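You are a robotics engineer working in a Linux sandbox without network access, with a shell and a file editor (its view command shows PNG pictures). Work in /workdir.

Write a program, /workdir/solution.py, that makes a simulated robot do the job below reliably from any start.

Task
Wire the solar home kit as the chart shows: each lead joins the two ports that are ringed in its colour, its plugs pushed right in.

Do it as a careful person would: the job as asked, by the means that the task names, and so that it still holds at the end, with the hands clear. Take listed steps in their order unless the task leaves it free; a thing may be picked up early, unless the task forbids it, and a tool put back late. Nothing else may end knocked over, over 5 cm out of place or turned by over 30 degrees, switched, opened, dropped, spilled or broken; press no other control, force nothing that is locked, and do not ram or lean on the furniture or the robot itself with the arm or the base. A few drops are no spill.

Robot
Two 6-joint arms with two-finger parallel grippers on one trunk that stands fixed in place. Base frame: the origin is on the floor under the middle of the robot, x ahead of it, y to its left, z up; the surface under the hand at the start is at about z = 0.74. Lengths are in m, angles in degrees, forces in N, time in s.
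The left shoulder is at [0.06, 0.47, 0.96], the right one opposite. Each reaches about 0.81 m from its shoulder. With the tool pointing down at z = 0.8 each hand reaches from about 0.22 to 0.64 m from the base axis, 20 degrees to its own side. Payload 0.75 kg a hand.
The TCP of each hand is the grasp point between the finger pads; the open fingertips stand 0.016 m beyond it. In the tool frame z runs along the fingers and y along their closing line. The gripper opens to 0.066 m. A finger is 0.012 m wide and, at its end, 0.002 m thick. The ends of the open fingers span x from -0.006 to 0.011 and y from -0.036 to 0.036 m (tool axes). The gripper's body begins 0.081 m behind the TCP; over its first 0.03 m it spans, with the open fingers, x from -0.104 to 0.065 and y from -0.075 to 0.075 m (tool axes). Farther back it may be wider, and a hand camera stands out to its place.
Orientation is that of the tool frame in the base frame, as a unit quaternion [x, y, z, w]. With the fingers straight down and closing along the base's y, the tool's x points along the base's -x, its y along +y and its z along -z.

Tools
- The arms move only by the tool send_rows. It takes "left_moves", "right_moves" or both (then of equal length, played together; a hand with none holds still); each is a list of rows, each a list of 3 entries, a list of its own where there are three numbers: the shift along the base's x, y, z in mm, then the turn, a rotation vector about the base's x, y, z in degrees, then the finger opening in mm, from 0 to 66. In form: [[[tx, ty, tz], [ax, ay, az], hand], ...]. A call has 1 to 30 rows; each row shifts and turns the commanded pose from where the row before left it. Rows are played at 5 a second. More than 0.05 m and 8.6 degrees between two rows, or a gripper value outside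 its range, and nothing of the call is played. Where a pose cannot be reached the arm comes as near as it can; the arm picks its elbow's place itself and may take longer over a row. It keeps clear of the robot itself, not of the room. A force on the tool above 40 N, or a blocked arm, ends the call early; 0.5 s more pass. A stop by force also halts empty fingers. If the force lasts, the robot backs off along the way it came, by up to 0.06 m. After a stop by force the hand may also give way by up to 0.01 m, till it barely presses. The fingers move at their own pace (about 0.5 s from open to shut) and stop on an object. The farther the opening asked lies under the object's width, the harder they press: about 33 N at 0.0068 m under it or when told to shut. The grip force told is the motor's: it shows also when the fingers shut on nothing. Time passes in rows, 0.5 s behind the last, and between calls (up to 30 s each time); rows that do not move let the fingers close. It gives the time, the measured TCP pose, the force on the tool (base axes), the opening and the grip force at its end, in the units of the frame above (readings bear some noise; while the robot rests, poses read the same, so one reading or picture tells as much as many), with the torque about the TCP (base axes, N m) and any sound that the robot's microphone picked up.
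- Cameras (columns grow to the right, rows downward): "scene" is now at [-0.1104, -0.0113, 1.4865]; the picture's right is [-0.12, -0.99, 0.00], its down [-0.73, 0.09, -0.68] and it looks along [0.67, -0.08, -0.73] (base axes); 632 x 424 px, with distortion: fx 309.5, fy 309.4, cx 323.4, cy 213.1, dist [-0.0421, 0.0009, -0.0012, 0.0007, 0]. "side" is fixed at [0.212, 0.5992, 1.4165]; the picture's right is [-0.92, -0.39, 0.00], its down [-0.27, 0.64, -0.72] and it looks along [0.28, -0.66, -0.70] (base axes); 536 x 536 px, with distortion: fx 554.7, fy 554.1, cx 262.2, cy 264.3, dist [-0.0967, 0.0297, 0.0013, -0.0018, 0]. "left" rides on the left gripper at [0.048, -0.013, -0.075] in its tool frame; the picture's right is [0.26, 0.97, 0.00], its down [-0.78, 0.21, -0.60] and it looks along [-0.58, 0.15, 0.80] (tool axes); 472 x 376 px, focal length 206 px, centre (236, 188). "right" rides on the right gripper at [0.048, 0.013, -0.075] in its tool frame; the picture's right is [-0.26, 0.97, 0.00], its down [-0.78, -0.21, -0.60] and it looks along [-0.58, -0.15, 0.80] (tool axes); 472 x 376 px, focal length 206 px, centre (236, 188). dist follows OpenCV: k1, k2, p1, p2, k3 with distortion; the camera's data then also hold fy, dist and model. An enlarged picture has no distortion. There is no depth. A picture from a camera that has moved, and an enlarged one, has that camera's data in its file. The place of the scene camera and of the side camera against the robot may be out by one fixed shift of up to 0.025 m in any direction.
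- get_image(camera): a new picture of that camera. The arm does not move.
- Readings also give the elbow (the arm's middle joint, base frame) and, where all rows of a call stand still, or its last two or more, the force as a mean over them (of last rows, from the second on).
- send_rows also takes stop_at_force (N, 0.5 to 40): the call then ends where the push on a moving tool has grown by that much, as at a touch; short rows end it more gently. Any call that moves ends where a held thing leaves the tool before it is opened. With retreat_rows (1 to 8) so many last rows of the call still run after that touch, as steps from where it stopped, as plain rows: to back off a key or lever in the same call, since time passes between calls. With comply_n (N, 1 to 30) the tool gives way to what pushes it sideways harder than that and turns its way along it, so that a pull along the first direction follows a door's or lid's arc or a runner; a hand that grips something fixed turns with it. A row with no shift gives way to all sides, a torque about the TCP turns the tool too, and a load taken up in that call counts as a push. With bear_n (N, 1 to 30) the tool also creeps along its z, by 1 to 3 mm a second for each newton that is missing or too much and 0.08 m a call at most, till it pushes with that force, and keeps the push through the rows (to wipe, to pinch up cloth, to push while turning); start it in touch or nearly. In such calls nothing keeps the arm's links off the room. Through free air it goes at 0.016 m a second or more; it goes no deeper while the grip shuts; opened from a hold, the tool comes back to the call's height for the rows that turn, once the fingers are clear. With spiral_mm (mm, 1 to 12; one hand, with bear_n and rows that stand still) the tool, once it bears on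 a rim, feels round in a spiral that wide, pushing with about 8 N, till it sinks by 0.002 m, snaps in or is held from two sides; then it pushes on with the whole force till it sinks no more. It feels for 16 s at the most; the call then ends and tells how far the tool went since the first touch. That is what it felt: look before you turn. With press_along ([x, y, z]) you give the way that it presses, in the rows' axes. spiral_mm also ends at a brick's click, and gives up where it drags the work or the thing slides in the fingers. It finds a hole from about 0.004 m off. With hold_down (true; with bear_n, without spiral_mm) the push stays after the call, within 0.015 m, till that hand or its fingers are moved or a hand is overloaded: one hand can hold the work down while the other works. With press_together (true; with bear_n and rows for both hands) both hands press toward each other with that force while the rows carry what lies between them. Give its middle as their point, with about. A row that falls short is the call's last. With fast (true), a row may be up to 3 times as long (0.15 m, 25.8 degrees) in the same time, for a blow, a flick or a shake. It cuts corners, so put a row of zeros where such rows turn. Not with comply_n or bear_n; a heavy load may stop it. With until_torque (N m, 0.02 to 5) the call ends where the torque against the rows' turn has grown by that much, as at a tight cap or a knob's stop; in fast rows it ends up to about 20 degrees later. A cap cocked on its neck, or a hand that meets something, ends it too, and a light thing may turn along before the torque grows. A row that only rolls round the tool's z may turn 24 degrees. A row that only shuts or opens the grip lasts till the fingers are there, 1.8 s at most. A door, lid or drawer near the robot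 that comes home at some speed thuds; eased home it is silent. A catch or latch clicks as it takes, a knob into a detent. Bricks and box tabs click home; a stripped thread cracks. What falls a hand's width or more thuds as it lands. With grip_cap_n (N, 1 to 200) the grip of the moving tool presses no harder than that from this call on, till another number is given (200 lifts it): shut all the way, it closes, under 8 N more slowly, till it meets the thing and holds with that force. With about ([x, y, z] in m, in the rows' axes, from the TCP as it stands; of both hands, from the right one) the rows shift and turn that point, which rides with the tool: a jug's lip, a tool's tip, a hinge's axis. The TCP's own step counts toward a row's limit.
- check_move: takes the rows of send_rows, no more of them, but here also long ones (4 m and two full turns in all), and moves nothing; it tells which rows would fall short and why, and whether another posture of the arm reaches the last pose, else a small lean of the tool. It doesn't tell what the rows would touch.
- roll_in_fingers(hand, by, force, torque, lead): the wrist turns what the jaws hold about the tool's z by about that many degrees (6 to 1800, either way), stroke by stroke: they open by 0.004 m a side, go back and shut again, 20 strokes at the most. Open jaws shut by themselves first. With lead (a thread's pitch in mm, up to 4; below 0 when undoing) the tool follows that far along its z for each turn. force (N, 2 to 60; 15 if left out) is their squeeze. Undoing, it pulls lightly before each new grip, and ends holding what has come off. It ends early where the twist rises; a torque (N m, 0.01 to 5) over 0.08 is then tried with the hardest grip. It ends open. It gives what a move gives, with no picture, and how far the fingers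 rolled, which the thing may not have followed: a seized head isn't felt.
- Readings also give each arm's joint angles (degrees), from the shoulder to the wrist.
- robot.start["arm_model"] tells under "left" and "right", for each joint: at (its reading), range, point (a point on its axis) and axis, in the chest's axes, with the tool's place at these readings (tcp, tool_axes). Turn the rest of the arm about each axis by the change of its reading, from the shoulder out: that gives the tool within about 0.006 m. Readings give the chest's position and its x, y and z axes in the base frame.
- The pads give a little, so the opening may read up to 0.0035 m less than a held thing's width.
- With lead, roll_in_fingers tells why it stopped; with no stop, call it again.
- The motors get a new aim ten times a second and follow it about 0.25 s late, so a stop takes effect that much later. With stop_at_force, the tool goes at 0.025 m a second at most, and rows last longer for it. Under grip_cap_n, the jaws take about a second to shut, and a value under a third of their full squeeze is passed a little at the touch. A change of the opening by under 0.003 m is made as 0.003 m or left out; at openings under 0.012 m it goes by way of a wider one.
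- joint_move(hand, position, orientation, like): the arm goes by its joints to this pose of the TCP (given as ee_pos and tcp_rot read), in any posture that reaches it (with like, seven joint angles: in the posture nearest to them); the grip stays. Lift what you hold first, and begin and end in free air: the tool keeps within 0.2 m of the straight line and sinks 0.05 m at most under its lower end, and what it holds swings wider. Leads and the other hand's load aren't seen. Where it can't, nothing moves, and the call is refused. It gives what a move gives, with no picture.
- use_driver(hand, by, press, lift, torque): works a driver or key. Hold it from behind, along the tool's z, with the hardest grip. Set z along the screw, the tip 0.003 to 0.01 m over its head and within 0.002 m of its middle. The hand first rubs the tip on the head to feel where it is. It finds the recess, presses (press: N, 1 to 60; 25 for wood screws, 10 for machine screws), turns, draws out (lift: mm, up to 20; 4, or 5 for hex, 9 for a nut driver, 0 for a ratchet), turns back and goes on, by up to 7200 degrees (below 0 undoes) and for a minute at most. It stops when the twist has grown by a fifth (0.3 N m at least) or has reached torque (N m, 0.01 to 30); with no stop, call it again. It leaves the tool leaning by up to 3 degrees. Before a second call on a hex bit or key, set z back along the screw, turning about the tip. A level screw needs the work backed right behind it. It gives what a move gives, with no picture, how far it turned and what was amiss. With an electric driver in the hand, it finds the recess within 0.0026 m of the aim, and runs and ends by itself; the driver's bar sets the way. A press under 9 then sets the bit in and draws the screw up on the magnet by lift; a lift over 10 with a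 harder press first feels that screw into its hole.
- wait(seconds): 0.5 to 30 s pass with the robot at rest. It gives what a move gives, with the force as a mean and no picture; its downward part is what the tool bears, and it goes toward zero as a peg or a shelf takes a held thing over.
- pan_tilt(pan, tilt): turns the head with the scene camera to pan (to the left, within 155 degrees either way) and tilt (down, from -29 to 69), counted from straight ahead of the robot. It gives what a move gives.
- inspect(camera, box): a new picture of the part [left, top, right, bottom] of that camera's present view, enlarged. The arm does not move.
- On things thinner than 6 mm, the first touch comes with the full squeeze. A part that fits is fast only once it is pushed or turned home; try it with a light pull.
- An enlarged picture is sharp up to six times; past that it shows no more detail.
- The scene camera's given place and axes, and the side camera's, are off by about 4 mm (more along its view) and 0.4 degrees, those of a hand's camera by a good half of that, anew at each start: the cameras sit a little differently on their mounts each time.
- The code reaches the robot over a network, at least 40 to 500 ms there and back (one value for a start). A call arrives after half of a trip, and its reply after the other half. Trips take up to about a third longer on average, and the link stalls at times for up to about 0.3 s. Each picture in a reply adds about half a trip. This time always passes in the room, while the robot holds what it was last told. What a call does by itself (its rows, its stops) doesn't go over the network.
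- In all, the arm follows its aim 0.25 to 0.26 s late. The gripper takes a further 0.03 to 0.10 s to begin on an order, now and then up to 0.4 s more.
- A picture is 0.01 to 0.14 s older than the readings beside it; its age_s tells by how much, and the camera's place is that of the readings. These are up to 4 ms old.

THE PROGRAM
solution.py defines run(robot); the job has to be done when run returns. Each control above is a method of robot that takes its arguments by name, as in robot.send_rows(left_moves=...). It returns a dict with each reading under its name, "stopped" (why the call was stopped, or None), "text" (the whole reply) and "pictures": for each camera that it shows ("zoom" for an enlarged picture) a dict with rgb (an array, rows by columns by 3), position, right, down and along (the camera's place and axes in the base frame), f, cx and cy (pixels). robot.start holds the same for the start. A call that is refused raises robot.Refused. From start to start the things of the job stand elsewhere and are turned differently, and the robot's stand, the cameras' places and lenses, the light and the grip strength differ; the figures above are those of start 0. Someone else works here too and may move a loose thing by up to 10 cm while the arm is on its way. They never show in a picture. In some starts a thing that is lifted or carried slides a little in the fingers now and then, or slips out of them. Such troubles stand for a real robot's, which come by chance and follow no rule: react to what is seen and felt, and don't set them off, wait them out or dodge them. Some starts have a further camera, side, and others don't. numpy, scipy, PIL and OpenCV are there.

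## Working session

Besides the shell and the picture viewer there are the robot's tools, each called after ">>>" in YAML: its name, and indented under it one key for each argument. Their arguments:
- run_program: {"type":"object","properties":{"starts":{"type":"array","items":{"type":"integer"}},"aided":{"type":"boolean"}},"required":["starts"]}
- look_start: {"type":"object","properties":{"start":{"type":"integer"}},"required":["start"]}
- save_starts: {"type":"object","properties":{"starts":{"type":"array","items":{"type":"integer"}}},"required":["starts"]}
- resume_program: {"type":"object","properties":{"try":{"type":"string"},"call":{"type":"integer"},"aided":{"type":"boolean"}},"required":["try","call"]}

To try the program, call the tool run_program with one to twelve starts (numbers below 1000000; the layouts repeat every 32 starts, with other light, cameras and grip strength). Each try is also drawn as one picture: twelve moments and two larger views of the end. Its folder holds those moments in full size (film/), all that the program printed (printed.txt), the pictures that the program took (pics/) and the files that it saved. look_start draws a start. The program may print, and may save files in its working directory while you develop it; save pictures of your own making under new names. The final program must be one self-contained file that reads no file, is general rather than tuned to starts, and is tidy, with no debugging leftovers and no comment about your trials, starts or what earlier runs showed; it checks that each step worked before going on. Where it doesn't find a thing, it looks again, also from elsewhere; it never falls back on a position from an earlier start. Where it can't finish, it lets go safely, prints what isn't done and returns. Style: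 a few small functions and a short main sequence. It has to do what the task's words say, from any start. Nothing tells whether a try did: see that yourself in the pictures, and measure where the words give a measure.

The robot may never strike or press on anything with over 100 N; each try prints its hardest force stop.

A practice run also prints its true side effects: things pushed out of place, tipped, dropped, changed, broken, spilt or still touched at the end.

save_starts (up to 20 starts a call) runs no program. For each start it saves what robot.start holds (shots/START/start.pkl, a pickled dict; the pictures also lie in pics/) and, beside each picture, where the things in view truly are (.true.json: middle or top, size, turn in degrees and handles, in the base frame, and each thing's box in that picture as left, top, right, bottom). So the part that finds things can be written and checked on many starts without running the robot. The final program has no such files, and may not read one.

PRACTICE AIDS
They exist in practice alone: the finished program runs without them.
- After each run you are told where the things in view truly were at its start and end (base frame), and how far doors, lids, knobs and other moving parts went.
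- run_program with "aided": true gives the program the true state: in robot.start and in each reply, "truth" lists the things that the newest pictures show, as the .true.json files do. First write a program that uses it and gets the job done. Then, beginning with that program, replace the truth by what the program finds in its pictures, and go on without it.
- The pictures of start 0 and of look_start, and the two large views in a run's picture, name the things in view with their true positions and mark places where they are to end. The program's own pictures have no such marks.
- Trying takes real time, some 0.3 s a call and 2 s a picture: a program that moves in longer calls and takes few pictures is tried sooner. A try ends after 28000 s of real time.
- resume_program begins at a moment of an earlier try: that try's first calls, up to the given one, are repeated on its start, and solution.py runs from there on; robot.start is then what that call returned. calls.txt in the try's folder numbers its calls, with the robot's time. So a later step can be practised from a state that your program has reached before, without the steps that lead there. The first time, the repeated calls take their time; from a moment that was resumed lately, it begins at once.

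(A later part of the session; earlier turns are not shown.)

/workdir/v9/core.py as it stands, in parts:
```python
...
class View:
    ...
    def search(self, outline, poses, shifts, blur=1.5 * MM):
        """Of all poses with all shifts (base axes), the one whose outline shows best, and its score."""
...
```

```bash
cd /workdir && cat arm.py
```

```text
from core import *


# ---------------------------------------------------------------- arms

JOINTS = [0, 1, 3, 4, 5, 6]
LOWEST = np.array([-168, -98, 22, -168, 14, -168])
HIGHEST = np.array([168, 66, 170, 168, 118, 168])
PLAY = np.array([0.11, 0.85, 0.3, 0.12, 0.12, 0.1])
STIFFNESS = np.array([70, 260, 350, 58, 122, 16])
MOST_LAG = 4.5
# An aim that lies more than 0.08 m from the tool is given up by the robot.
STRETCH = 0.074
BENT = np.array([50, 30, 70, 0, 80, 0])
TIP = frame((1 * MM, 0, 16 * MM))
CUBE = np.array(list(product(range(-12, 13), repeat=3)))


class Trouble(Exception):
    """A step has not worked."""


def pointing(tilt):
    """The fingers' orientation when they point down and, by tilt, along x."""
    return frame(pitch=180 - tilt)


class Hand:
    """One arm. Its poses are those of the point between the fingertips, in the scene camera's world."""

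    def __init__(self, robot, side):
        model, chest = robot.start["arm_model"][side], np.array(robot.start["chest position"])
        self.robot, self.side, self.reply = robot, side, robot.start
        self.outward = 1 if side == "left" else -1
        self.zero = np.array(model["at"])[JOINTS]
        self.pivots, self.axes = np.array(model["point"])[JOINTS] + chest, unit(np.array(model["axis"])[JOINTS])
        self.home = frame(model["tcp"] + chest)
        self.home[:3, :3] = Rotation.from_matrix(np.transpose(model["tool_axes"])).as_matrix()
        self.errors, self.lag, self.drift = np.zeros(9), np.zeros(6), np.zeros(6)
        self.aim, self.opening = self.joints, 66
        self.lens = robot.start["pictures"][side]
        self.mount = inv(self.tip(self.joints)) @ camera_pose(self.lens)

    def read(self, name):
        return self.reply[f"{self.side}_{name}"]

    @property
    def joints(self):
        return np.array(self.read("joint angles"))[JOINTS]

    @property
    def pose(self):
        return self.tip(self.joints)

    def chain(self, joints):
        """The tool's pose by the arm's model, with the pivots and axes of the joints."""
        pose, pivots, axes = np.eye(4), [], []
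        for pivot, axis, angle in zip(self.pivots, self.axes, np.radians(joints - self.zero)):
            pivots.append(apply(pose, pivot))
            axes.append(pose[:3, :3] @ axis)
            turn = screw(np.r_[0, 0, 0, axis * angle])
            turn[:3, 3] = pivot - apply(turn, pivot)
            pose = pose @ turn
        return pose @ self.home, np.array(pivots), np.array(axes)

    def tip(self, joints):
        pose = self.chain(joints + self.errors[:6])[0] @ TIP
        pose[:3, 3] += self.errors[6:] * MM
        return pose

    def solve(self, goal, joints=BENT):
        """The joint angles that reach the goal within their limits, or None."""
        tool = frame(-self.errors[6:] * MM) @ goal @ inv(TIP)
        joints = joints + self.errors[:6]
        for _ in range(40):
            pose, pivots, axes = self.chain(joints)
            miss = gap(pose, tool)
            if abs(miss).max() < 1e-5:
                joints = joints - self.errors[:6]
                if joints[4] < 0:
                    joints = joints * [1, 1, 1, 1, -1, 1] + [0, 0, 0, 180, -2 * self.errors[4], 180]
                joints = (joints + 180) % 360 - 180
                return joints if ((LOWEST < joints) & (joints < HIGHEST)).all() else None
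            slopes = np.c_[np.cross(axes, pose[:3, 3] - pivots), axes]
            step = np.degrees(np.linalg.solve(slopes @ slopes.T + 1e-6 * np.eye(6), slopes @ miss))
            joints = joints + step * min(1, 30 / abs(step).max())
        return None

    def reaches(self, goal):
        return self.solve(goal) is not None

    def nearest(self, goal):
        """The joint angles that reach the goal or, at the joints' limits, miss it by 5 mm or 15 degrees at most."""
        if self.reaches(goal):
            return self.solve(goal)
        allowed = np.repeat([5 * MM, np.radians(15)], 3)
        fit = least_squares(lambda joints: gap(self.tip(joints), goal) / allowed,
                            np.clip(self.joints, LOWEST + 1, HIGHEST - 1), bounds=(LOWEST, HIGHEST))
        log("NB nearest", fmt(fit.fun * allowed))
        if norm(fit.fun) > 1:
            raise Trouble(f"the {self.side} hand does not reach its goal")
        return fit.x

    def route(self, goal, stride):
        """Joint angles along a straight line to the goal, the turn being shared out evenly over the joints."""
        start, end = self.joints, self.nearest(goal)
        line = self.pose[:3, 3], goal[:3, 3]
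        count = int(max(norm(line[1] - line[0]) / stride, norm(end - start) / 8)) + 1
        for share in np.arange(1, count + 1) / count:
            even = start + share * (end - start)
            pose = self.tip(even)
            pose[:3, 3] = line[0] + share * (line[1] - line[0])
            straight = self.solve(pose, even)
            yield straight if straight is not None and abs(straight - even).max() < 40 else even

    def send(self, aims, **options):
        rows = []
        for aim in aims:
            step = gap(self.chain(self.aim)[0], self.chain(aim)[0])
            parts = int(max(norm(step[:3]) / 0.045, np.degrees(norm(step[3:])) / 8)) + 1
            rows += [[list(step[:3] / MM / parts), list(np.degrees(step[3:]) / parts), self.opening]] * parts
            self.aim = aim
        for first in range(0, len(rows), 30):
            self.reply = self.robot.send_rows(**{f"{self.side}_moves": rows[first:first + 30]}, **options)
            if self.reply["stopped"]:
                log("STOP", self.reply["stopped"])
                self.aim = self.joints
                return False
        return True

    def move(self, goal, stride=0.03):
        """Goes to the goal, leading each joint by its lag and by its friction in the way that it turns."""
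        aims, before = [], self.joints
        for joints in self.route(goal, stride):
            self.drift = np.where(abs(joints - before) > 0.04, np.sign(joints - before), self.drift)
            aims.append(joints + self.lag + self.drift * PLAY)
            before = joints
        self.follow(aims + aims[-1:])
        self.lag = self.aim - self.joints - self.drift * PLAY
        log("    lag", self.side[0], self.lag)

    def follow(self, aims, **options):
        """Sends the aims and makes sure that the arm has gone with them."""
        if not self.send(aims, **options) or abs(self.aim - self.joints).max() > MOST_LAG:
            log("NB lag", self.aim - self.joints, self.read("contact_force"))
            reason = self.reply["stopped"] or f"something holds the {self.side} hand back"
            self.relax(self.lag)
            raise Trouble(reason)

    def slopes(self, point):
        """The shift and turn at that point for one degree of each joint."""
        _, pivots, axes = self.chain(self.joints + self.errors[:6])
        return np.radians(np.c_[np.cross(axes, point - self.errors[6:] * MM - pivots), axes])

    def nudge(self, point, shift):
        """Shifts that point a little, allowing for friction. The aim keeps its turn: small turns come out coarse."""
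        before, slopes, best = self.joints, self.slopes(point), shift
        for size in (1.5 * MM, 0.15 * MM):
            orders = best + size * CUBE
            pulls = self.aim + orders @ inv(slopes)[:3] - self.lag - before
            turns = pulls - np.clip(pulls, -PLAY, PLAY)
            k = np.argmin(norm(turns @ slopes[:, :3] - shift, axis=1) + 0.04 * norm(orders - shift, axis=1))
            best = orders[k]
        self.follow([self.aim + best @ inv(slopes)[:3]] * 2)
        self.drift = np.sign(np.where(abs(self.joints - before) > 0.15, self.joints - before, turns[k]))
        self.lag = np.where(self.drift, self.aim - self.joints - self.drift * PLAY, self.lag)
        log("    nudge want", shift * 1e3, "cmd", best * 1e3, "miss", ((self.joints - before) @ slopes[:, :3] - shift) * 1e3, "dq", np.round(turns[k], 1), self.joints - before)

    def press(self, aim, point, force):
        """Leads the soft joints so far beyond the aim that the hand pushes with that force at that point.

        Where that would be too far, the force is slanted toward the way in which the arm is stiff.
        """
        give = np.degrees(np.degrees(self.slopes(point)[:, :3])) / STIFFNESS[:, None]
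        for slant in sorted(np.arange(-0.6, 0.61, 0.03), key=abs):
            led = aim + give @ (force + np.cross([0, 0, slant], force))
            if distance(self.chain(led)[0], self.chain(self.joints)[0]) < STRETCH:
                log("    slant", round(slant, 2))
                return self.send([led] * 2)
        return False

    def relax(self, lag):
        """Stops pressing by going back to a lag of the free arm. The aim is given outright, not as a step."""
        aim, self.lag, self.drift = self.joints + lag, lag, np.zeros(6)
        tool = self.chain(aim)[0]
        try:
            self.reply = self.robot.joint_move(hand=self.side, position=list(tool[:3, 3]), like=self.read("joint angles"),
                                               orientation=list(Rotation.from_matrix(tool[:3, :3]).as_quat()))
            self.aim = self.joints if self.reply["stopped"] else aim
            log("    relaxed", self.read("contact_force"), self.aim - self.joints, self.reply["stopped"])
        except self.robot.Refused:
            log("NB refused")
            self.send([aim] * 2)

    def grip(self, opening, force=200):
        """Moves the fingers, with that force at most. Gives the opening that they come to."""
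        self.opening = opening
        self.follow([self.aim] * 3, grip_cap_n=force)
        return self.read("opening")

    def look(self, point, radius):
        """An enlarged view of all that lies within radius of the point."""
        camera = self.pose @ self.mount
        return View(enlarge(self.robot, self.side, self.lens, apply(inv(camera), point), radius), camera)


def enlarge(robot, camera, lens, point, radius):
    """An enlarged picture round a point that is given in the camera's own axes."""
    size = np.array(lens["rgb"].shape[1::-1])
    half = size / 2 * np.clip(2 * radius * lens["f"] / point[2] / size[1], 1 / 6, 1)
    middle = np.clip(point[:2] / point[2] * lens["f"] + [lens["cx"], lens["cy"]], half, size - half)
    box = [round(edge) for edge in np.r_[middle - half, middle + half]]
    return robot.inspect(camera=camera, box=box)["pictures"]["zoom"]


def find_fingers(hand):
    """Measures where the camera sits against the fingertips."""
    tip, outline = hand.pose, finger_outline(hand.read("opening"))
    view = hand.look(tip[:3, 3], 0.032)
    found = view.search(outline, [tip], view.across(tip, 9 * MM, 0.7 * MM), MM)[0]
    found, seen = view.fit(outline, found, (3, 3, 3, 0.3, 0.3, 0.3), prior=tip)
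    note(view, "fingers", seen=seen, at=unscrew(inv(tip) @ found))
    return seen, inv(found) @ view.pose


def sight_box(hand, box):
    """The pose of the hand's camera, as the power box's rings tell it, or None."""
    view, outline = hand.look(box[:3, 3], 0.11), ring_outline(BOX_PLACES)
    found = view.search(ring_outline({"blue": 0}), [box], view.across(box, 0.06, 2 * MM))[0]
    ray = unit(found[:3, 3] - view.pose[:3, 3])
    rolled = [found @ screw(np.r_[0, 0, 0, ray @ found[:3, :3] * roll]) for roll in np.radians(np.arange(-9, 10, 1.5))]
    found = view.search(outline, rolled, np.arange(-0.04, 0.04, 4 * MM)[:, None] * ray)[0]
    found, seen = view.fit(outline, found, (30, 30, 30, 10, 10, 10), (3, 3, 2, 2, 1.5, 1, 0.7))
    note(view, "box", seen=seen, at=gap(box, found))
    return box @ inv(found) @ view.pose if seen > 0.55 else None


def calibrate(hand, box):
    """Finds the camera's mount and the errors of the joints' readings from views of the power box."""
    sightings, mounts = [], []

    def misses(errors):
        hand.errors = errors
        gaps = np.array([gap(hand.tip(joints), camera @ inv(hand.mount)) for joints, camera in sightings])
        return np.r_[np.ravel(gaps * np.repeat([1 / MM, 170], 3)), errors * np.repeat([0.5, 0.1, 0.5], [6, 2, 1])]

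    hand.opening = 44
    for yaw, tilt, lean in ((15, 35, 10), (40, 40, 0), (-30, 45, 10), (10, 20, 20), (-10, 55, 15), (0, 30, -15),
                            (50, 20, 15), (25, 50, 25), (60, 45, -10)):
        bearing = frame((-0.02, 0, 0), -yaw * hand.outward, 0, lean * hand.outward)
        goal = box @ bearing @ pointing(tilt) @ frame((0, 0, -0.12))
        if len(sightings) < 5 and hand.reaches(goal):
            hand.move(goal)
            mounts += [find_fingers(hand)]
            hand.mount = max(mounts, key=lambda mount: mount[0])[1]
            camera = sight_box(hand, box)
            if camera is not None:
                sightings.append((hand.joints, camera))
                hand.errors = least_squares(misses, hand.errors, loss="soft_l1", f_scale=2).x
    log("errors", hand.errors, abs(misses(hand.errors)[:-9]).max())
    if len(sightings) < 3:
        raise Trouble(f"the {hand.side} hand's camera does not see the power box")
```

```bash
cd /workdir && cat t50.py sc2.py mont.py; python3 t50.py 'runs/046_start575' ; python3 t50.py 'runs/046_start558'; grep -n "JOB\|TROUBLE\|NB\|felt" runs/046_start575/dev.txt | head -40
```

```text
import sys,glob
for pat in sys.argv[1:]:
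  for f in sorted(glob.glob(pat+'/dev.txt')):
    s=[]
    for l in open(f):
        if l.startswith('JOB'):
            w=l.split(); s.append(w[1][0]+{'port':'','spot':'s','pull':'p','tug':'t','aside':'a'}[w[5]])
        elif l.startswith('TROUBLE') and s and not s[-1].endswith('!'): s[-1]+='!'
    nd='NOT DONE' if 'Not done' in open(f.replace('dev.txt','printed.txt')).read() else ''
    print(f.split('/')[1][:3],f.split('/')[1][9:],'L%d'%(int(f.split('/')[1][9:])%32),' '.join(s),nd)
import sys,glob,cv2,pickle,numpy as np
from mont import mont
from core import *
ims=[]
for a in sys.argv[3:]:
    run,idx=a.split(':'); fs=sorted(glob.glob('runs/%s/n/*scene.jpg'%run))
    d=pickle.load(open(fs[0][:-3]+'pkl','rb')); d['rgb']=cv2.imdecode(d['rgb'],1); v=View(d,d['pose'])
    b=min(find_rings(v,'blue'),key=lambda p:-p[1,3]); x,y=v.project(b[:3,3]).astype(int)
    for i in map(int,idx.split(',')):
        im=cv2.imread(fs[i])[max(0,y-70):y+390,max(0,x-560):x+600].copy(); cv2.putText(im,'%s %d'%(run,i),(5,30),0,1,(255,0,255),2); ims.append(im)
mont(ims,int(sys.argv[2]),'v/a.png',float(sys.argv[1]))
import sys,cv2,numpy as np
def mont(ims,cols,path,scale=1):
    h=max(i.shape[0] for i in ims); w=max(i.shape[1] for i in ims)
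    rows=(len(ims)+cols-1)//cols
    M=np.zeros((rows*h,cols*w,3),np.uint8)
    for k,i in enumerate(ims):
        M[k//cols*h:k//cols*h+i.shape[0],k%cols*w:k%cols*w+i.shape[1]]=i
    if scale!=1: M=cv2.resize(M,None,fx=scale,fy=scale,interpolation=cv2.INTER_CUBIC if scale>1 else cv2.INTER_AREA)
    cv2.imwrite(path,M)
if __name__=='__main__':
    out=sys.argv[1]; cols=int(sys.argv[2]); sc=float(sys.argv[3])
    ims=[]
    for p in sys.argv[4:]:
        i=cv2.imread(p); cv2.putText(i,p.split('/')[-1][:-4],(3,12),0,.45,(255,0,255),1); ims.append(i)
    mont(ims,cols,out,sc)
046 575 L31 w w bp b b! b b b! b! wt w w w w gp gs g g b w w w w w w w yp y y rp r r w NOT DONE
046 558 L14 w w bp b b w! gp g! g! gs g gt! gt! gt! gt! gt gt! gt! gt! gt yp y y! y! y rp rp r r gs NOT DONE
43:JOB white right 20 8 port -282 0 c3.0
55:  felt 0.0162 4.6 [-2.4, -2.2, 3.0] 0.0
109:NB unsnapped [ 4.7  0.1 -0.6  1.5  0.6  0.3]
155:JOB white right 40 0 port -66 0 c6.2
167:  felt 0.0155 6.7 [-6.1, -5.2, 3.4] 4.1
224:JOB blue left 20 0 pull c2.3
237:  felt 0.0126 7.4 [2.0, -4.2, 4.0] 0.9
252:JOB blue left 30 0 port 0 0 c11.8
264:  felt 0.0126 6.7 [-3.0, 2.4, 1.7] 0.0
316:JOB blue right 20 0 port -135 0 c6.5
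327:  felt 0.0139 3.6 [0.3, 1.7, -0.5] 5.4
330:  felt 0.0143 2.9 [-1.6, -1.8, 3.5] 5.4
332:TROUBLE carry the fingers have not closed on the blue plug alone
341:JOB blue right 30 0 port -135 0 c8.3
353:  felt 0.0128 6.3 [3.4, 4.4, 4.0] 5.1
404:NB unsnapped [ 7.6 -0.  -0.5 -0.2  0.8  0.6]
413:JOB blue right 20 0 port -135 0 c3.7
425:  felt 0.0146 5.9 [-6.3, -5.6, 3.2] 2.7
430:  felt 0.0129 3.3 [2.7, 1.2, 0.3] 2.7
493:NB unsnapped [ 8.1 -0.5 -0.5 -0.3  2.1  0.5]
502:JOB blue right 20 0 port -135 0 c3.9
514:  felt 0.0139 6.4 [-6.2, -5.0, 3.6] 2.9
517:  felt 0.0139 2.8 [0.1, 0.9, -1.7] 2.9
519:TROUBLE carry the fingers have not closed on the blue plug alone
528:JOB blue right 30 0 port -135 0 c5.6
538:  felt 0.0126 5.3 [-3.2, -3.6, 2.9] 2.4
543:TROUBLE carry the blue plug is not seen in the fingers
554:JOB white right 20 0 tug c5.6
572:JOB white right 20 0 port -66 0 c3.0
582:  felt 0.0116 6.5 [-4.5, -4.3, 3.3] 1.2
587:NB not flat 0.0109
591:NB nearest [ 0.   0.  -0.  -0.2  0.3  0.2]
593:NB nearest [ 0.   0.  -0.  -0.8  1.5  1. ]
601:JOB white right 20 0 port -66 0 c1.1
613:  felt 0.0112 10.5 [-1.2, -1.3, -1.3] 0.0
618:NB not flat 0.0109
630:JOB white right 20 0 port -66 0 c1.1
640:  felt 0.0112 11.7 [-3.0, -3.1, 2.3] 0.0
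645:NB not flat 0.0109
657:JOB white right 20 0 port -66 0 c1.1
```

```bash
cd /workdir && cat dev.py; ls runs/046_start575 runs/046_start575/n | head -40
```

```text
import cv2,numpy as np,pickle,os
np.set_printoptions(precision=1,suppress=True,linewidth=200)
N=[0]; VIEWS=[]
def fmt(x):
    if isinstance(x,np.ndarray) and x.shape==(6,) and abs(x[:3]).max()<.5: return str(np.round(x*[1e3,1e3,1e3,57.3,57.3,57.3],1))
    if isinstance(x,(float,np.floating)): return '%.2f'%x
    return str(x)
def log(*a):
    with open('dev.txt','a') as f: print(*a,file=f)
def note(view,tag,**k):
    from dbg import draw
    N[0]+=1; name='%03d_%s'%(N[0],tag.replace(' ','_'))
    log(name,*['%s=%s'%(a,fmt(b)) for a,b in k.items()])
    os.makedirs('n',exist_ok=True)
    cv2.imwrite('n/%s.jpg'%name,draw(view) if hasattr(view,'last') and tag!='scene' else view.rgb[...,::-1])
    if tag=='scene': pickle.dump(dict(rgb=cv2.imencode('.jpg',view.rgb,[1,97])[1],f=view.f,cx=view.centre[0]+.5,cy=view.centre[1]+.5,pose=view.pose),open('n/%s.pkl'%name,'wb'))
    if tag!='scene': pickle.dump(dict(rgb=view.rgb,f=view.f,cx=view.centre[0]+.5,cy=view.centre[1]+.5,pose=view.pose,k=k,last=getattr(view,'last',[None])[0]),open('n/%s.pkl'%name,'wb'))
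runs/046_start575:
calls.txt
dev.txt
film
film.png
n
pics
printed.txt
solution.py

runs/046_start575/n:
001_fingers.jpg
001_fingers.pkl
002_box.jpg
002_box.pkl
003_fingers.jpg
003_fingers.pkl
004_box.jpg
004_box.pkl
005_fingers.jpg
005_fingers.pkl
006_box.jpg
006_box.pkl
007_fingers.jpg
007_fingers.pkl
008_box.jpg
008_box.pkl
009_fingers.jpg
009_fingers.pkl
010_box.jpg
010_box.pkl
011_fingers.jpg
011_fingers.pkl
012_box.jpg
012_box.pkl
013_fingers.jpg
013_fingers.pkl
014_box.jpg
014_box.pkl
015_fingers.jpg
```

```bash
cd /workdir && sed -n 333,420p runs/046_start575/dev.txt | grep -v "lag\|nudge\|slant" | cut -c1-170
```

```text
pinned green yellow red
in b1:0.7 w1:0.6 w-1:0.3
loose y:367,-100,-103,c7.8 y:414,237,82,c0.0 r:302,297,93,c0.0 r:321,-43,-86,c0.0 b:416,-44,-19,c5.1 g:344,154,90,c0.0 g:351,-187,-88,c0.0
095_scene
JOB blue right 30 0 port -135 0 c8.3
096_plug rev=0.82 seen=0.98 at=[ 1.2 -1.5  1.  -0.6  0.2  0.2] z=747.00
097_plug rev=0.83 seen=1.00 at=[-0.1 -0.1 -0.7 -2.1  0.1 -0.2] z=746.31
098_plug rev=0.82 seen=0.99 at=[ 0.  -0.2 -0.4 -1.5 -0.   0.1] z=745.90
  down [-3.1  1.9 -3.8 -0.5 -0.   0.5] [-1.7, -1.6, 2.6]
  down [ 0.7 -1.8  0.9 -0.4  0.   0.2] [2.0, 3.2, 1.2]
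  felt 0.0128 6.3 [3.4, 4.4, 4.0] 5.1
  shut 0.0121 27.7
099_held seen=0.54 at=[ 1.9  0.1 -0.3 -0.   0.9  0.2]
100_held seen=0.55 at=[ 0.2 -0.2 -0.1 -0.  -0.4  0. ]
101_held seen=0.59 at=[ 0.5 -0.  -0.4  0.  -0.6 -0.2]
102_port seen=0.50 at=[ 0.9 -1.3  0.9  0.  -0.   0. ]
  gap 24 [-24.1   1.3  -0.1  -0.2  -0.7   0.3]
103_held seen=0.61 at=[ 0.2  0.  -0.1 -0.  -0.4  0.6]
104_port seen=0.44 at=[-0.  -0.3 -0.3  0.   0.   0. ]
  gap 14 [-13.6   1.3  -0.2   0.1  -0.5   0.4]
105_held seen=0.64 at=[ 0.2 -0.   0.  -0.  -1.4  0.3]
106_port seen=0.39 at=[ 0.7 -0.  -0.2 -0.  -0.  -0. ]
  gap 8 [-8.4  0.9  0.6  0.  -1.9  0.8]
107_held seen=0.61 at=[ 0.   0.  -0.1 -0.   0.   0. ]
108_port seen=0.35 at=[-0.1  0.3 -0.7  0.   0.  -0. ]
  gap 4.5 [-6.7 -0.5 -0.6 -0.2 -1.8  0.8]
109_held seen=0.58 at=[ 0.1 -0.  -0.  -0.  -0.5 -0. ]
110_port seen=0.31 at=[ 0.9 -0.   0.9 -0.  -0.  -0. ]
  gap 2.5 [-2.5 -0.5  0.1 -0.  -2.4  0.8]
  push 0 [ 1.1  0.4 -0.7 -0.1 -2.2  0.7] [-6.0, -5.3, 2.4] False
  push 3 [1.7 0.8 0.1 0.1 1.6 0. ] [-6.9, -3.6, -0.6] False
  push 6 [ 2.7  0.1 -0.6  0.1  1.1 -0.5] [-6.0, 2.1, -2.4] False
  push 9 [ 3.9  1.  -0.   0.2  0.5 -0.2] [-8.3, 4.1, -2.6] False
  push 12 [ 4.6  1.1  0.3 -0.1 -0.1  0.4] [-9.9, 5.7, -3.9] False
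  push 15 [ 6.1  0.8 -0.1 -0.2 -0.3  0.6] [-11.2, 5.3, -6.1] False
  push 18 [ 6.   1.3 -1.  -0.2 -0.3  0.7] [-14.7, 4.5, -5.2] False
  push 21 [ 6.8  1.5 -0.3 -0.1 -0.2  0.7] [-17.8, 2.7, -8.6] False
  push 24 [ 6.7  1.3 -0.6  0.1 -0.1  0.1] [-17.6, 3.8, -7.2] False
  push 27 [ 6.8  1.8 -0.5  0.1 -0.1  0.3] [-19.2, 1.0, -7.6] False
  push 30 [ 7.5  1.2 -0.5 -0.  -0.1  0.5] [-22.4, -1.9, -9.2] False
    relaxed [-0.6, -2.7, -2.1] [ 0.1 -1.1 -0.8 -0.1  0.2  0.3] None
111_held seen=0.56 at=[-0.3 -0.1  0.  -0.   0.6 -0.1]
NB unsnapped [ 7.6 -0.  -0.5 -0.2  0.8  0.6]
pinned green yellow red
in b1:0.7 b-1:-2.7 w-1:0.1
loose y:414,237,82,c0.0 y:367,-101,-104,c7.8 r:302,297,93,c0.0 r:322,-43,-87,c4.3 g:344,154,90,c0.0 g:351,-187,-88,c4.2 w:492,-79,112,c0.0
112_scene
JOB blue right 20 0 port -135 0 c3.7
113_plug rev=0.73 seen=0.83 at=[ 2.3 -1.3 -0.9 -2.6 -2.8 -0. ] z=771.14
114_plug rev=0.75 seen=0.84 at=[ 0.1 -0.3  0.2 -0.4 -2.3  0. ] z=771.38
115_plug rev=0.68 seen=0.79 at=[-0.4 -0.2  0.3 -0.  -1.2  1.2] z=771.66
```

```bash
cd /workdir && python3 mont.py v/a.png 3 0.9 runs/046_start575/n/{096_plug,098_plug,099_held,100_held,101_held,111_held}.jpg && python3 - <<'P'
import cv2,glob,numpy as np
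a=cv2.imread('v/a.png'); print(a.shape)
P
cp v/a.png v/b.png; ls runs/046_start575/n/*scene.jpg | head -8 | tr '\n' ' '; python3 sc2.py 0.6 2 046_start575:5,6
```

```text
(677, 1274, 3)
runs/046_start575/n/021_scene.jpg runs/046_start575/n/052_scene.jpg runs/046_start575/n/068_scene.jpg runs/046_start575/n/073_scene.jpg runs/046_start575/n/091_scene.jpg runs/046_start575/n/095_scene.jpg runs/046_start575/n/112_scene.jpg runs/046_start575/n/135_scene.jpg 
```

View /workdir/v/b.png

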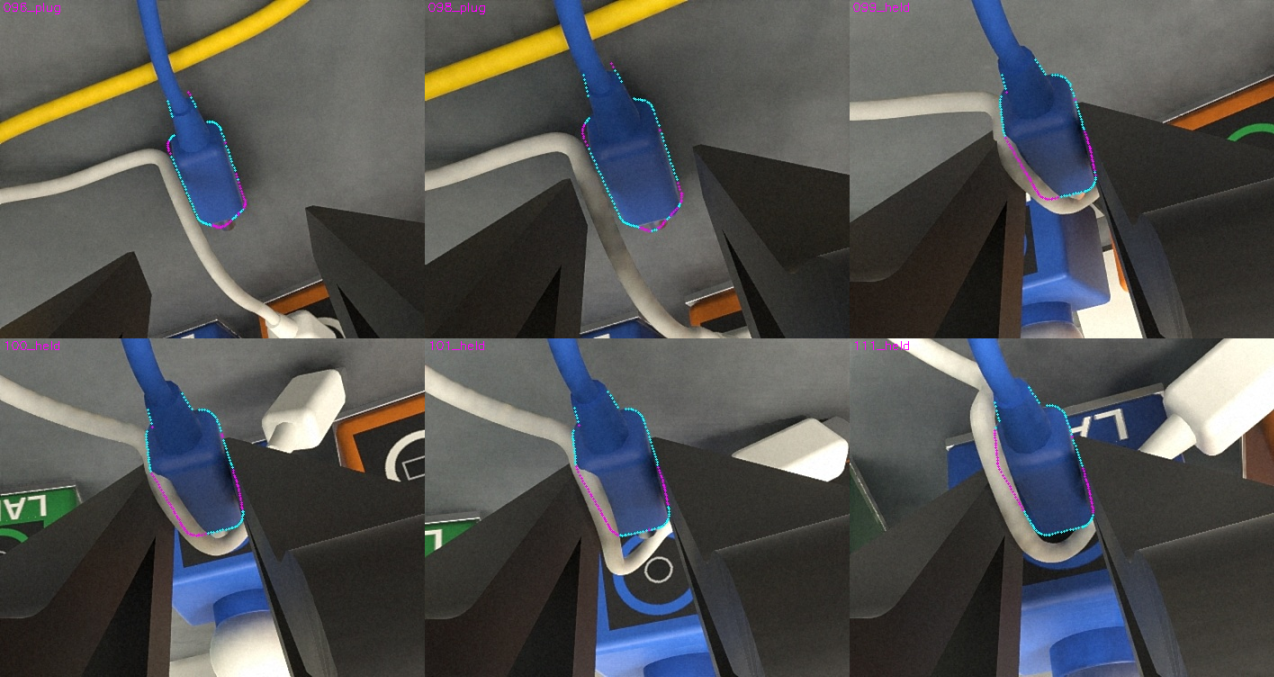

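View /workdir/v/a.png

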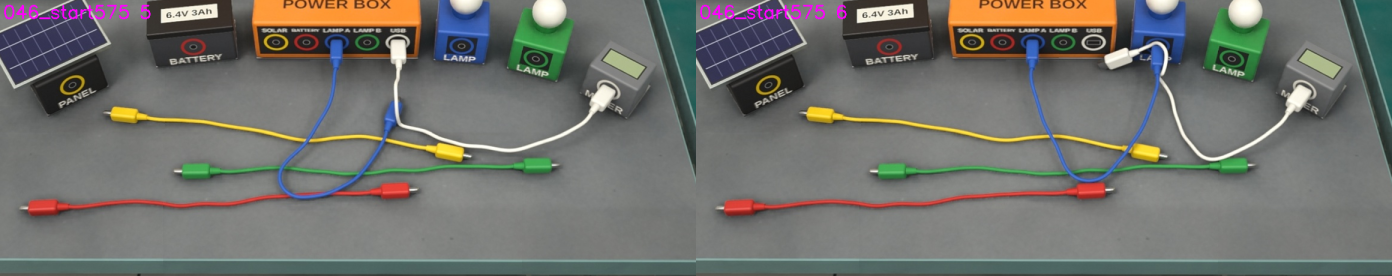

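```bash
cd /workdir && cat > t52.py <<'P'
import sys,glob,re
rows=[]
for pat in sys.argv[1:]:
  for f in sorted(glob.glob(pat+'/dev.txt')):
    prev=set(); job=None
    for l in open(f):
        if l.startswith('in'):
            now=set(w.split(':')[0] for w in l.split()[1:])
            if job:
                job['lost']=sorted(prev-now); rows.append(job); job=None
            prev=now
        elif l.startswith('JOB'):
            w=l.split(); job=dict(run=f.split('/')[1],c=w[1],kind=w[5],clutter=None,tr='',held=None,n=len(prev),felt=0,anch=any(p[0]==w[1][0] for p in prev))
        elif job and l.startswith('  felt'): job['clutter']=float(l.split()[-1]); job['felt']+=1
        elif job and '_held' in l and job['held'] is None: job['held']=float(re.search('seen=([\d.]+)',l).group(1)); job['hn']=l.split()[0]
        elif job and l.startswith('TROUBLE') and not job['tr']: job['tr']=l.strip()[8:70]
print(len(rows),'jobs')
for r in rows:
    if r['lost']: print(r['run'],r['c'],r['kind'],r['clutter'],r['felt'],r['held'],r.get('hn'),r['lost'],r['tr'])
import numpy as np
for lo,hi in((0,1),(1,3),(3,4.5),(4.5,6),(6,99)):
  for an in (0,1):
    s=[r for r in rows if r['clutter'] is not None and lo<=r['clutter']<hi and r['anch']==an]
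    print(lo,hi,'anch',an,len(s),'trouble',sum(bool(r['tr']) for r in s),'lost',sum(bool(r['lost']) for r in s))
t=[r for r in rows if r['kind']=='tug']
print([(r['run'][9:],r['c'][0],'!' if r['tr'] else '',r['lost']) for r in t])
P
python3 t52.py 'runs/039*' 'runs/04[01456]*'
```

```text
1054 jobs
039_start137 blue port 0.0 1 0.75 089_held ['b-1'] 
040_start163 red port 0.0 1 0.79 316_held ['r-1'] carry the red plug does not line up with its port
040_start184 red port 7.4 1 0.74 170_held ['g-1', 'g1', 'r-1'] 
040_start184 yellow port 0.0 1 0.85 202_held ['r1'] 
040_start184 blue port 5.9 1 0.83 238_held ['b1'] carry the blue plug does not go in
040_start184 green pull 15.3 2 0.58 317_held ['y-1'] carry stopped in row 9 (left hand): the force on the tool pass
040_start184 red port 4.1 1 0.7 345_held ['r1'] 
041_start280 blue tug None 0 None None ['r1'] 
041_start312 yellow pull 5.1 1 0.6 183_held ['r-1', 'r1'] 
044_start528 yellow pull 0.0 1 0.82 168_held ['w-1'] 
045_start536 white port 0.0 1 None None ['w1'] carry stopped in row 5 (right hand): the force on the tool pas
045_start540 green spot 0.0 1 0.89 111_held ['w-1'] 
045_start543 white port 0.1 1 None None ['w-1'] carry the fingers have not closed on the white plug alone
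046_start568 white port 0.0 1 None None ['w1'] carry stopped in row 5 (right hand): the force on the tool pas
046_start575 blue port 5.1 1 0.54 099_held ['w1'] 
046_start575 blue port 2.4 1 0.37 143_held ['b-1'] carry the blue plug is not seen in the fingers
046_start600 yellow pull 6.8 1 0.72 233_held ['r-1', 'r1'] 
0 1 anch 0 464 trouble 6 lost 3
0 1 anch 1 241 trouble 7 lost 5
1 3 anch 0 33 trouble 0 lost 0
1 3 anch 1 24 trouble 3 lost 1
3 4.5 anch 0 39 trouble 0 lost 0
3 4.5 anch 1 52 trouble 2 lost 1
4.5 6 anch 0 23 trouble 2 lost 1
4.5 6 anch 1 23 trouble 3 lost 2
6 99 anch 0 52 trouble 13 lost 2
6 99 anch 1 45 trouble 3 lost 1
[('185', 'r', '!', []), ('185', 'r', '', []), ('182', 'b', '', []), ('216', 'b', '', []), ('216', 'r', '', []), ('280', 'b', '!', []), ('280', 'b', '', []), ('280', 'b', '', []), ('280', 'y', '', []), ('280', 'b', '', ['r1']), ('280', 'b', '!', []), ('280', 'b', '', []), ('312', 'b', '', []), ('528', 'w', '!', []), ('529', 'y', '', []), ('537', 'r', '!', []), ('537', 'r', '', []), ('537', 'r', '', []), ('558', 'g', '!', []), ('558', 'g', '!', []), ('558', 'g', '!', []), ('558', 'g', '!', []), ('558', 'g', '', []), ('558', 'g', '!', []), ('558', 'g', '!', []), ('558', 'g', '!', []), ('558', 'g', '', []), ('569', 'r', '', []), ('569', 'r', '', []), ('575', 'w', '', []), ('600', 'b', '', [])]/workdir/t52.py:15: SyntaxWarning: invalid escape sequence '\d'
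  elif job and '_held' in l and job['held'] is None: job['held']=float(re.search('seen=([\d.]+)',l).group(1)); job['hn']=l.split()[0]
```

```bash
cd /workdir && for r in 045_start536 046_start568 045_start543; do echo == $r; grep -B14 -A3 "STOP" runs/$r/dev.txt | grep -v "lag\|nudge\|slant" | cut -c1-210 | head -24; done
```

```text
== 045_start536
loose y:313,128,93,c0.0 y:371,-207,-75,c1.3 r:342,113,78,c0.0 r:397,-170,-5,c4.5 b:389,-308,-93,c0.0 b:354,30,93,c0.0 g:346,-292,-84,c3.3 g:300,47,97,c0.1
056_scene
JOB white right 20 0 port -65 0 c1.7
057_plug rev=0.80 seen=0.85 at=[-1.9  0.1  1.1  0.2  4.2 -0.8] z=773.15
058_plug rev=0.80 seen=0.87 at=[-0.1 -0.8 -1.   0.2  3.8 -0.1] z=772.16
059_plug rev=0.80 seen=0.85 at=[0.5 0.5 0.4 0.5 3.8 0. ] z=772.55
  down [ 1.4 -0.1  0.3  0.2  0.   0. ] [-3.6, -5.3, 0.7]
  felt 0.0156 6.6 [-3.5, -4.5, 1.1] 0.0
  shut 0.0148 33.5
STOP stopped in row 5 (right hand): the force on the tool passed its limit at 40 N (the readings are from after the stop); the commanded pose is now the measured one
    relaxed [2.3, 2.1, -3.5] [ 0.  -1.1 -0.4 -0.2 -0.   0.2] None
TROUBLE carry stopped in row 5 (right hand): the force on the tool passed its limit at 40 N (the readings are from after the stop); the commanded pose is now the measured one
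STOP stopped in row 6 (right hand): the force on the tool passed its limit at 40 N (the readings are from after the stop); the commanded pose is now the measured one
    relaxed [-1.3, -0.5, -1.7] [ 0.  -1.1 -0.3 -0.3 -0.   0.5] None
TROUBLE put_down stopped in row 6 (right hand): the force on the tool passed its limit at 40 N (the readings are from after the stop); the commanded pose is now the measured one
== 046_start568
JOB white right 20 0 port -65 0 c1.7
061_plug rev=0.80 seen=0.87 at=[-2.4 -0.2  1.1  0.5  4.3 -1.4] z=773.08
062_plug rev=0.80 seen=0.87 at=[ 0.2  0.2 -0.3  0.3  4.3 -0.1] z=772.83
063_plug rev=0.81 seen=0.85 at=[-0.1 -0.4 -0.6  0.2  4.3 -0. ] z=772.18
  down [-1.5 -0.1 -0.8  0.  -0.3 -0. ] [-3.5, -2.8, 2.2]
  down [-1.4  0.8 -0.7 -0.1 -0.5  0.2] [1.4, 2.6, 1.7]
  felt 0.0156 5.3 [-0.9, -2.0, -0.3] 0.0
  shut 0.015 23.6
STOP stopped in row 5 (right hand): the force on the tool passed its limit at 40 N (the readings are from after the stop); the commanded pose is now the measured one
    relaxed [-1.9, -1.8, -0.2] [ 0.2 -1.  -0.5 -0.3  0.   0.3] None
TROUBLE carry stopped in row 5 (right hand): the force on the tool passed its limit at 40 N (the readings are from after the stop); the commanded pose is now the measured one
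== 045_start543
  push 0 [-1.1  1.9 -0.3  2.8 -0.6  0.3] [-3.4, 2.4, 6.9] False
  push 3 [-0.7 -0.4  0.3 -1.4  0.4  0.9] [-2.7, 2.4, 1.3] False
  push 6 [-0.3  0.2 -0.1 -0.8  0.3 -0. ] [-3.0, 7.8, 3.6] False
  push 9 [ 1.4  0.1 -0.5 -0.6 -0.1  0.2] [-5.0, 9.7, 6.2] False
  push 12 [ 2.9  0.8 -0.3 -0.2 -0.3  0.3] [-5.7, 12.5, 6.8] False
  push 15 [ 3.2  0.6 -0.5 -0.4 -0.3  0.7] [-7.5, 13.8, 3.6] False
  push 18 [ 3.7  1.6  0.3  0.2 -0.   0.4] [-8.9, 16.5, 3.4] False
STOP stopped in row 2 (right hand): the arm was blocked; the commanded pose is now the measured one
  push 21 [ 3.8  0.9  0.4  0.3 -0.1  0.2] [-2.8, -2.8, 1.8] False
    relaxed [-4.3, -2.3, 9.1] [-0.3  0.1 -0.3  0.6 -0.5 -0.6] None
037_held seen=0.91 at=[-0.6  0.2  0.7 -0.8  0.5 -0.3]
--
038_held seen=0.93 at=[-0.5  0.1  0.5 -1.1  1.2 -0.1]
039_port seen=0.36 at=[-0.3 -0.7 -0.4 -0.  -0.  -0. ]
  gap 13 [ 3.   0.5  1.1 -0.6  1.1 -0.1]
040_held seen=0.95 at=[-0.1  0.   0.2 -0.3 -0.   0.6]
041_port seen=0.38 at=[0.2 0.1 0.2 0.  0.  0. ]
  gap 8 [ 2.2  0.4  1.6 -0.5  0.8  0.2]
042_held seen=0.95 at=[ 0.1 -0.  -0.1  0.  -0.2  0.5]
043_port seen=0.39 at=[ 1.  -0.8 -0.6 -0.  -0.   0. ]
  gap 4.5 [ 1.5  0.4  2.  -0.4  0.3  0.4]
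    relaxed [22.6, -1.6, -4.6] [ 4.1 -0.1  0.8  1.9  0.8  1.7] None
TROUBLE carry something holds the right hand back
STOP stopped in row 5 (right hand): the force on the tool passed its limit at 40 N (the readings are from after the stop); the commanded pose is now the measured one
```

```bash
cd /workdir && cat > t53.py <<'P'
import sys,glob,re,collections
c=collections.Counter(); ex={}
for pat in sys.argv[1:]:
  for f in sorted(glob.glob(pat+'/dev.txt')):
    for l in open(f):
        if l.startswith('TROUBLE'):
            k=re.sub(r'yellow|red|blue|green|white|left|right|\d+','_',l.strip())[8:80]; c[k]+=1; ex.setdefault(k,[]).append(f.split('/')[1][9:])
for k,n in c.most_common(): print(n,k,' '.join(ex[k][:14]))
P
python3 t53.py 'runs/039*' 'runs/04[01456]*'; ls runs | sed 's/_.*//' | sort -u | wc -l; ls runs | wc -l; tail -3 runs/046_start600/printed.txt; grep -n "plug rev" runs/04[456]*/dev.txt | awk -F'at=\\[' '{split($2,a,/[ \]]+/); x=(a[1]==""?a[2]:a[1]); y=(a[1]==""?a[3]:a[2]); if (x*x+y*y>100) print}' | cut -c1-140 | head -20
```

```text
22 carry something keeps the fingers off the plug 150 150 179 184 184 186 188 182 216 248 248 248 280 280
16 carry the fingers have not closed on the _ plug alone 150 184 184 248 280 280 280 526 531 543 558 558 558 568
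11 tug the fingers have not closed on the _ cord alone 185 280 280 528 537 558 558 558 558 558 558
6 carry something holds the _ hand back 146 174 312 526 543 558
5 calibrate something holds the _ hand back 173 181 184 530 542
4 carry the _ plug does not lie as it seemed to 137 184 184 184
4 carry the _ plug does not line up with its port 163 526 527 542
4 carry the _ plug does not go in 184 540 543 561
3 carry stopped in row _ (_ hand): the force on the tool passed its limit  184 536 568
3 carry stopped in row _ (_ hand): the held thing _ the tool; the commande 539 558 600
2 leave something holds the _ hand back 179 280
2 carry the _ plug is not seen in the fingers 184 575
2 put_down stopped in row _ (_ hand): the force on the tool passed its lim 536 543
1 let_go stopped in row _ (_ hand): the force on the tool passed its limit 184
1 leave stopped in row _ (_ hand): the force on the tool passed its limit  280
1 tug something holds the _ hand back 558
44
176
something keeps the fingers off the plug
stopped in row 5 (left hand): the held thing left the tool; the commanded pose is now the measured one
```

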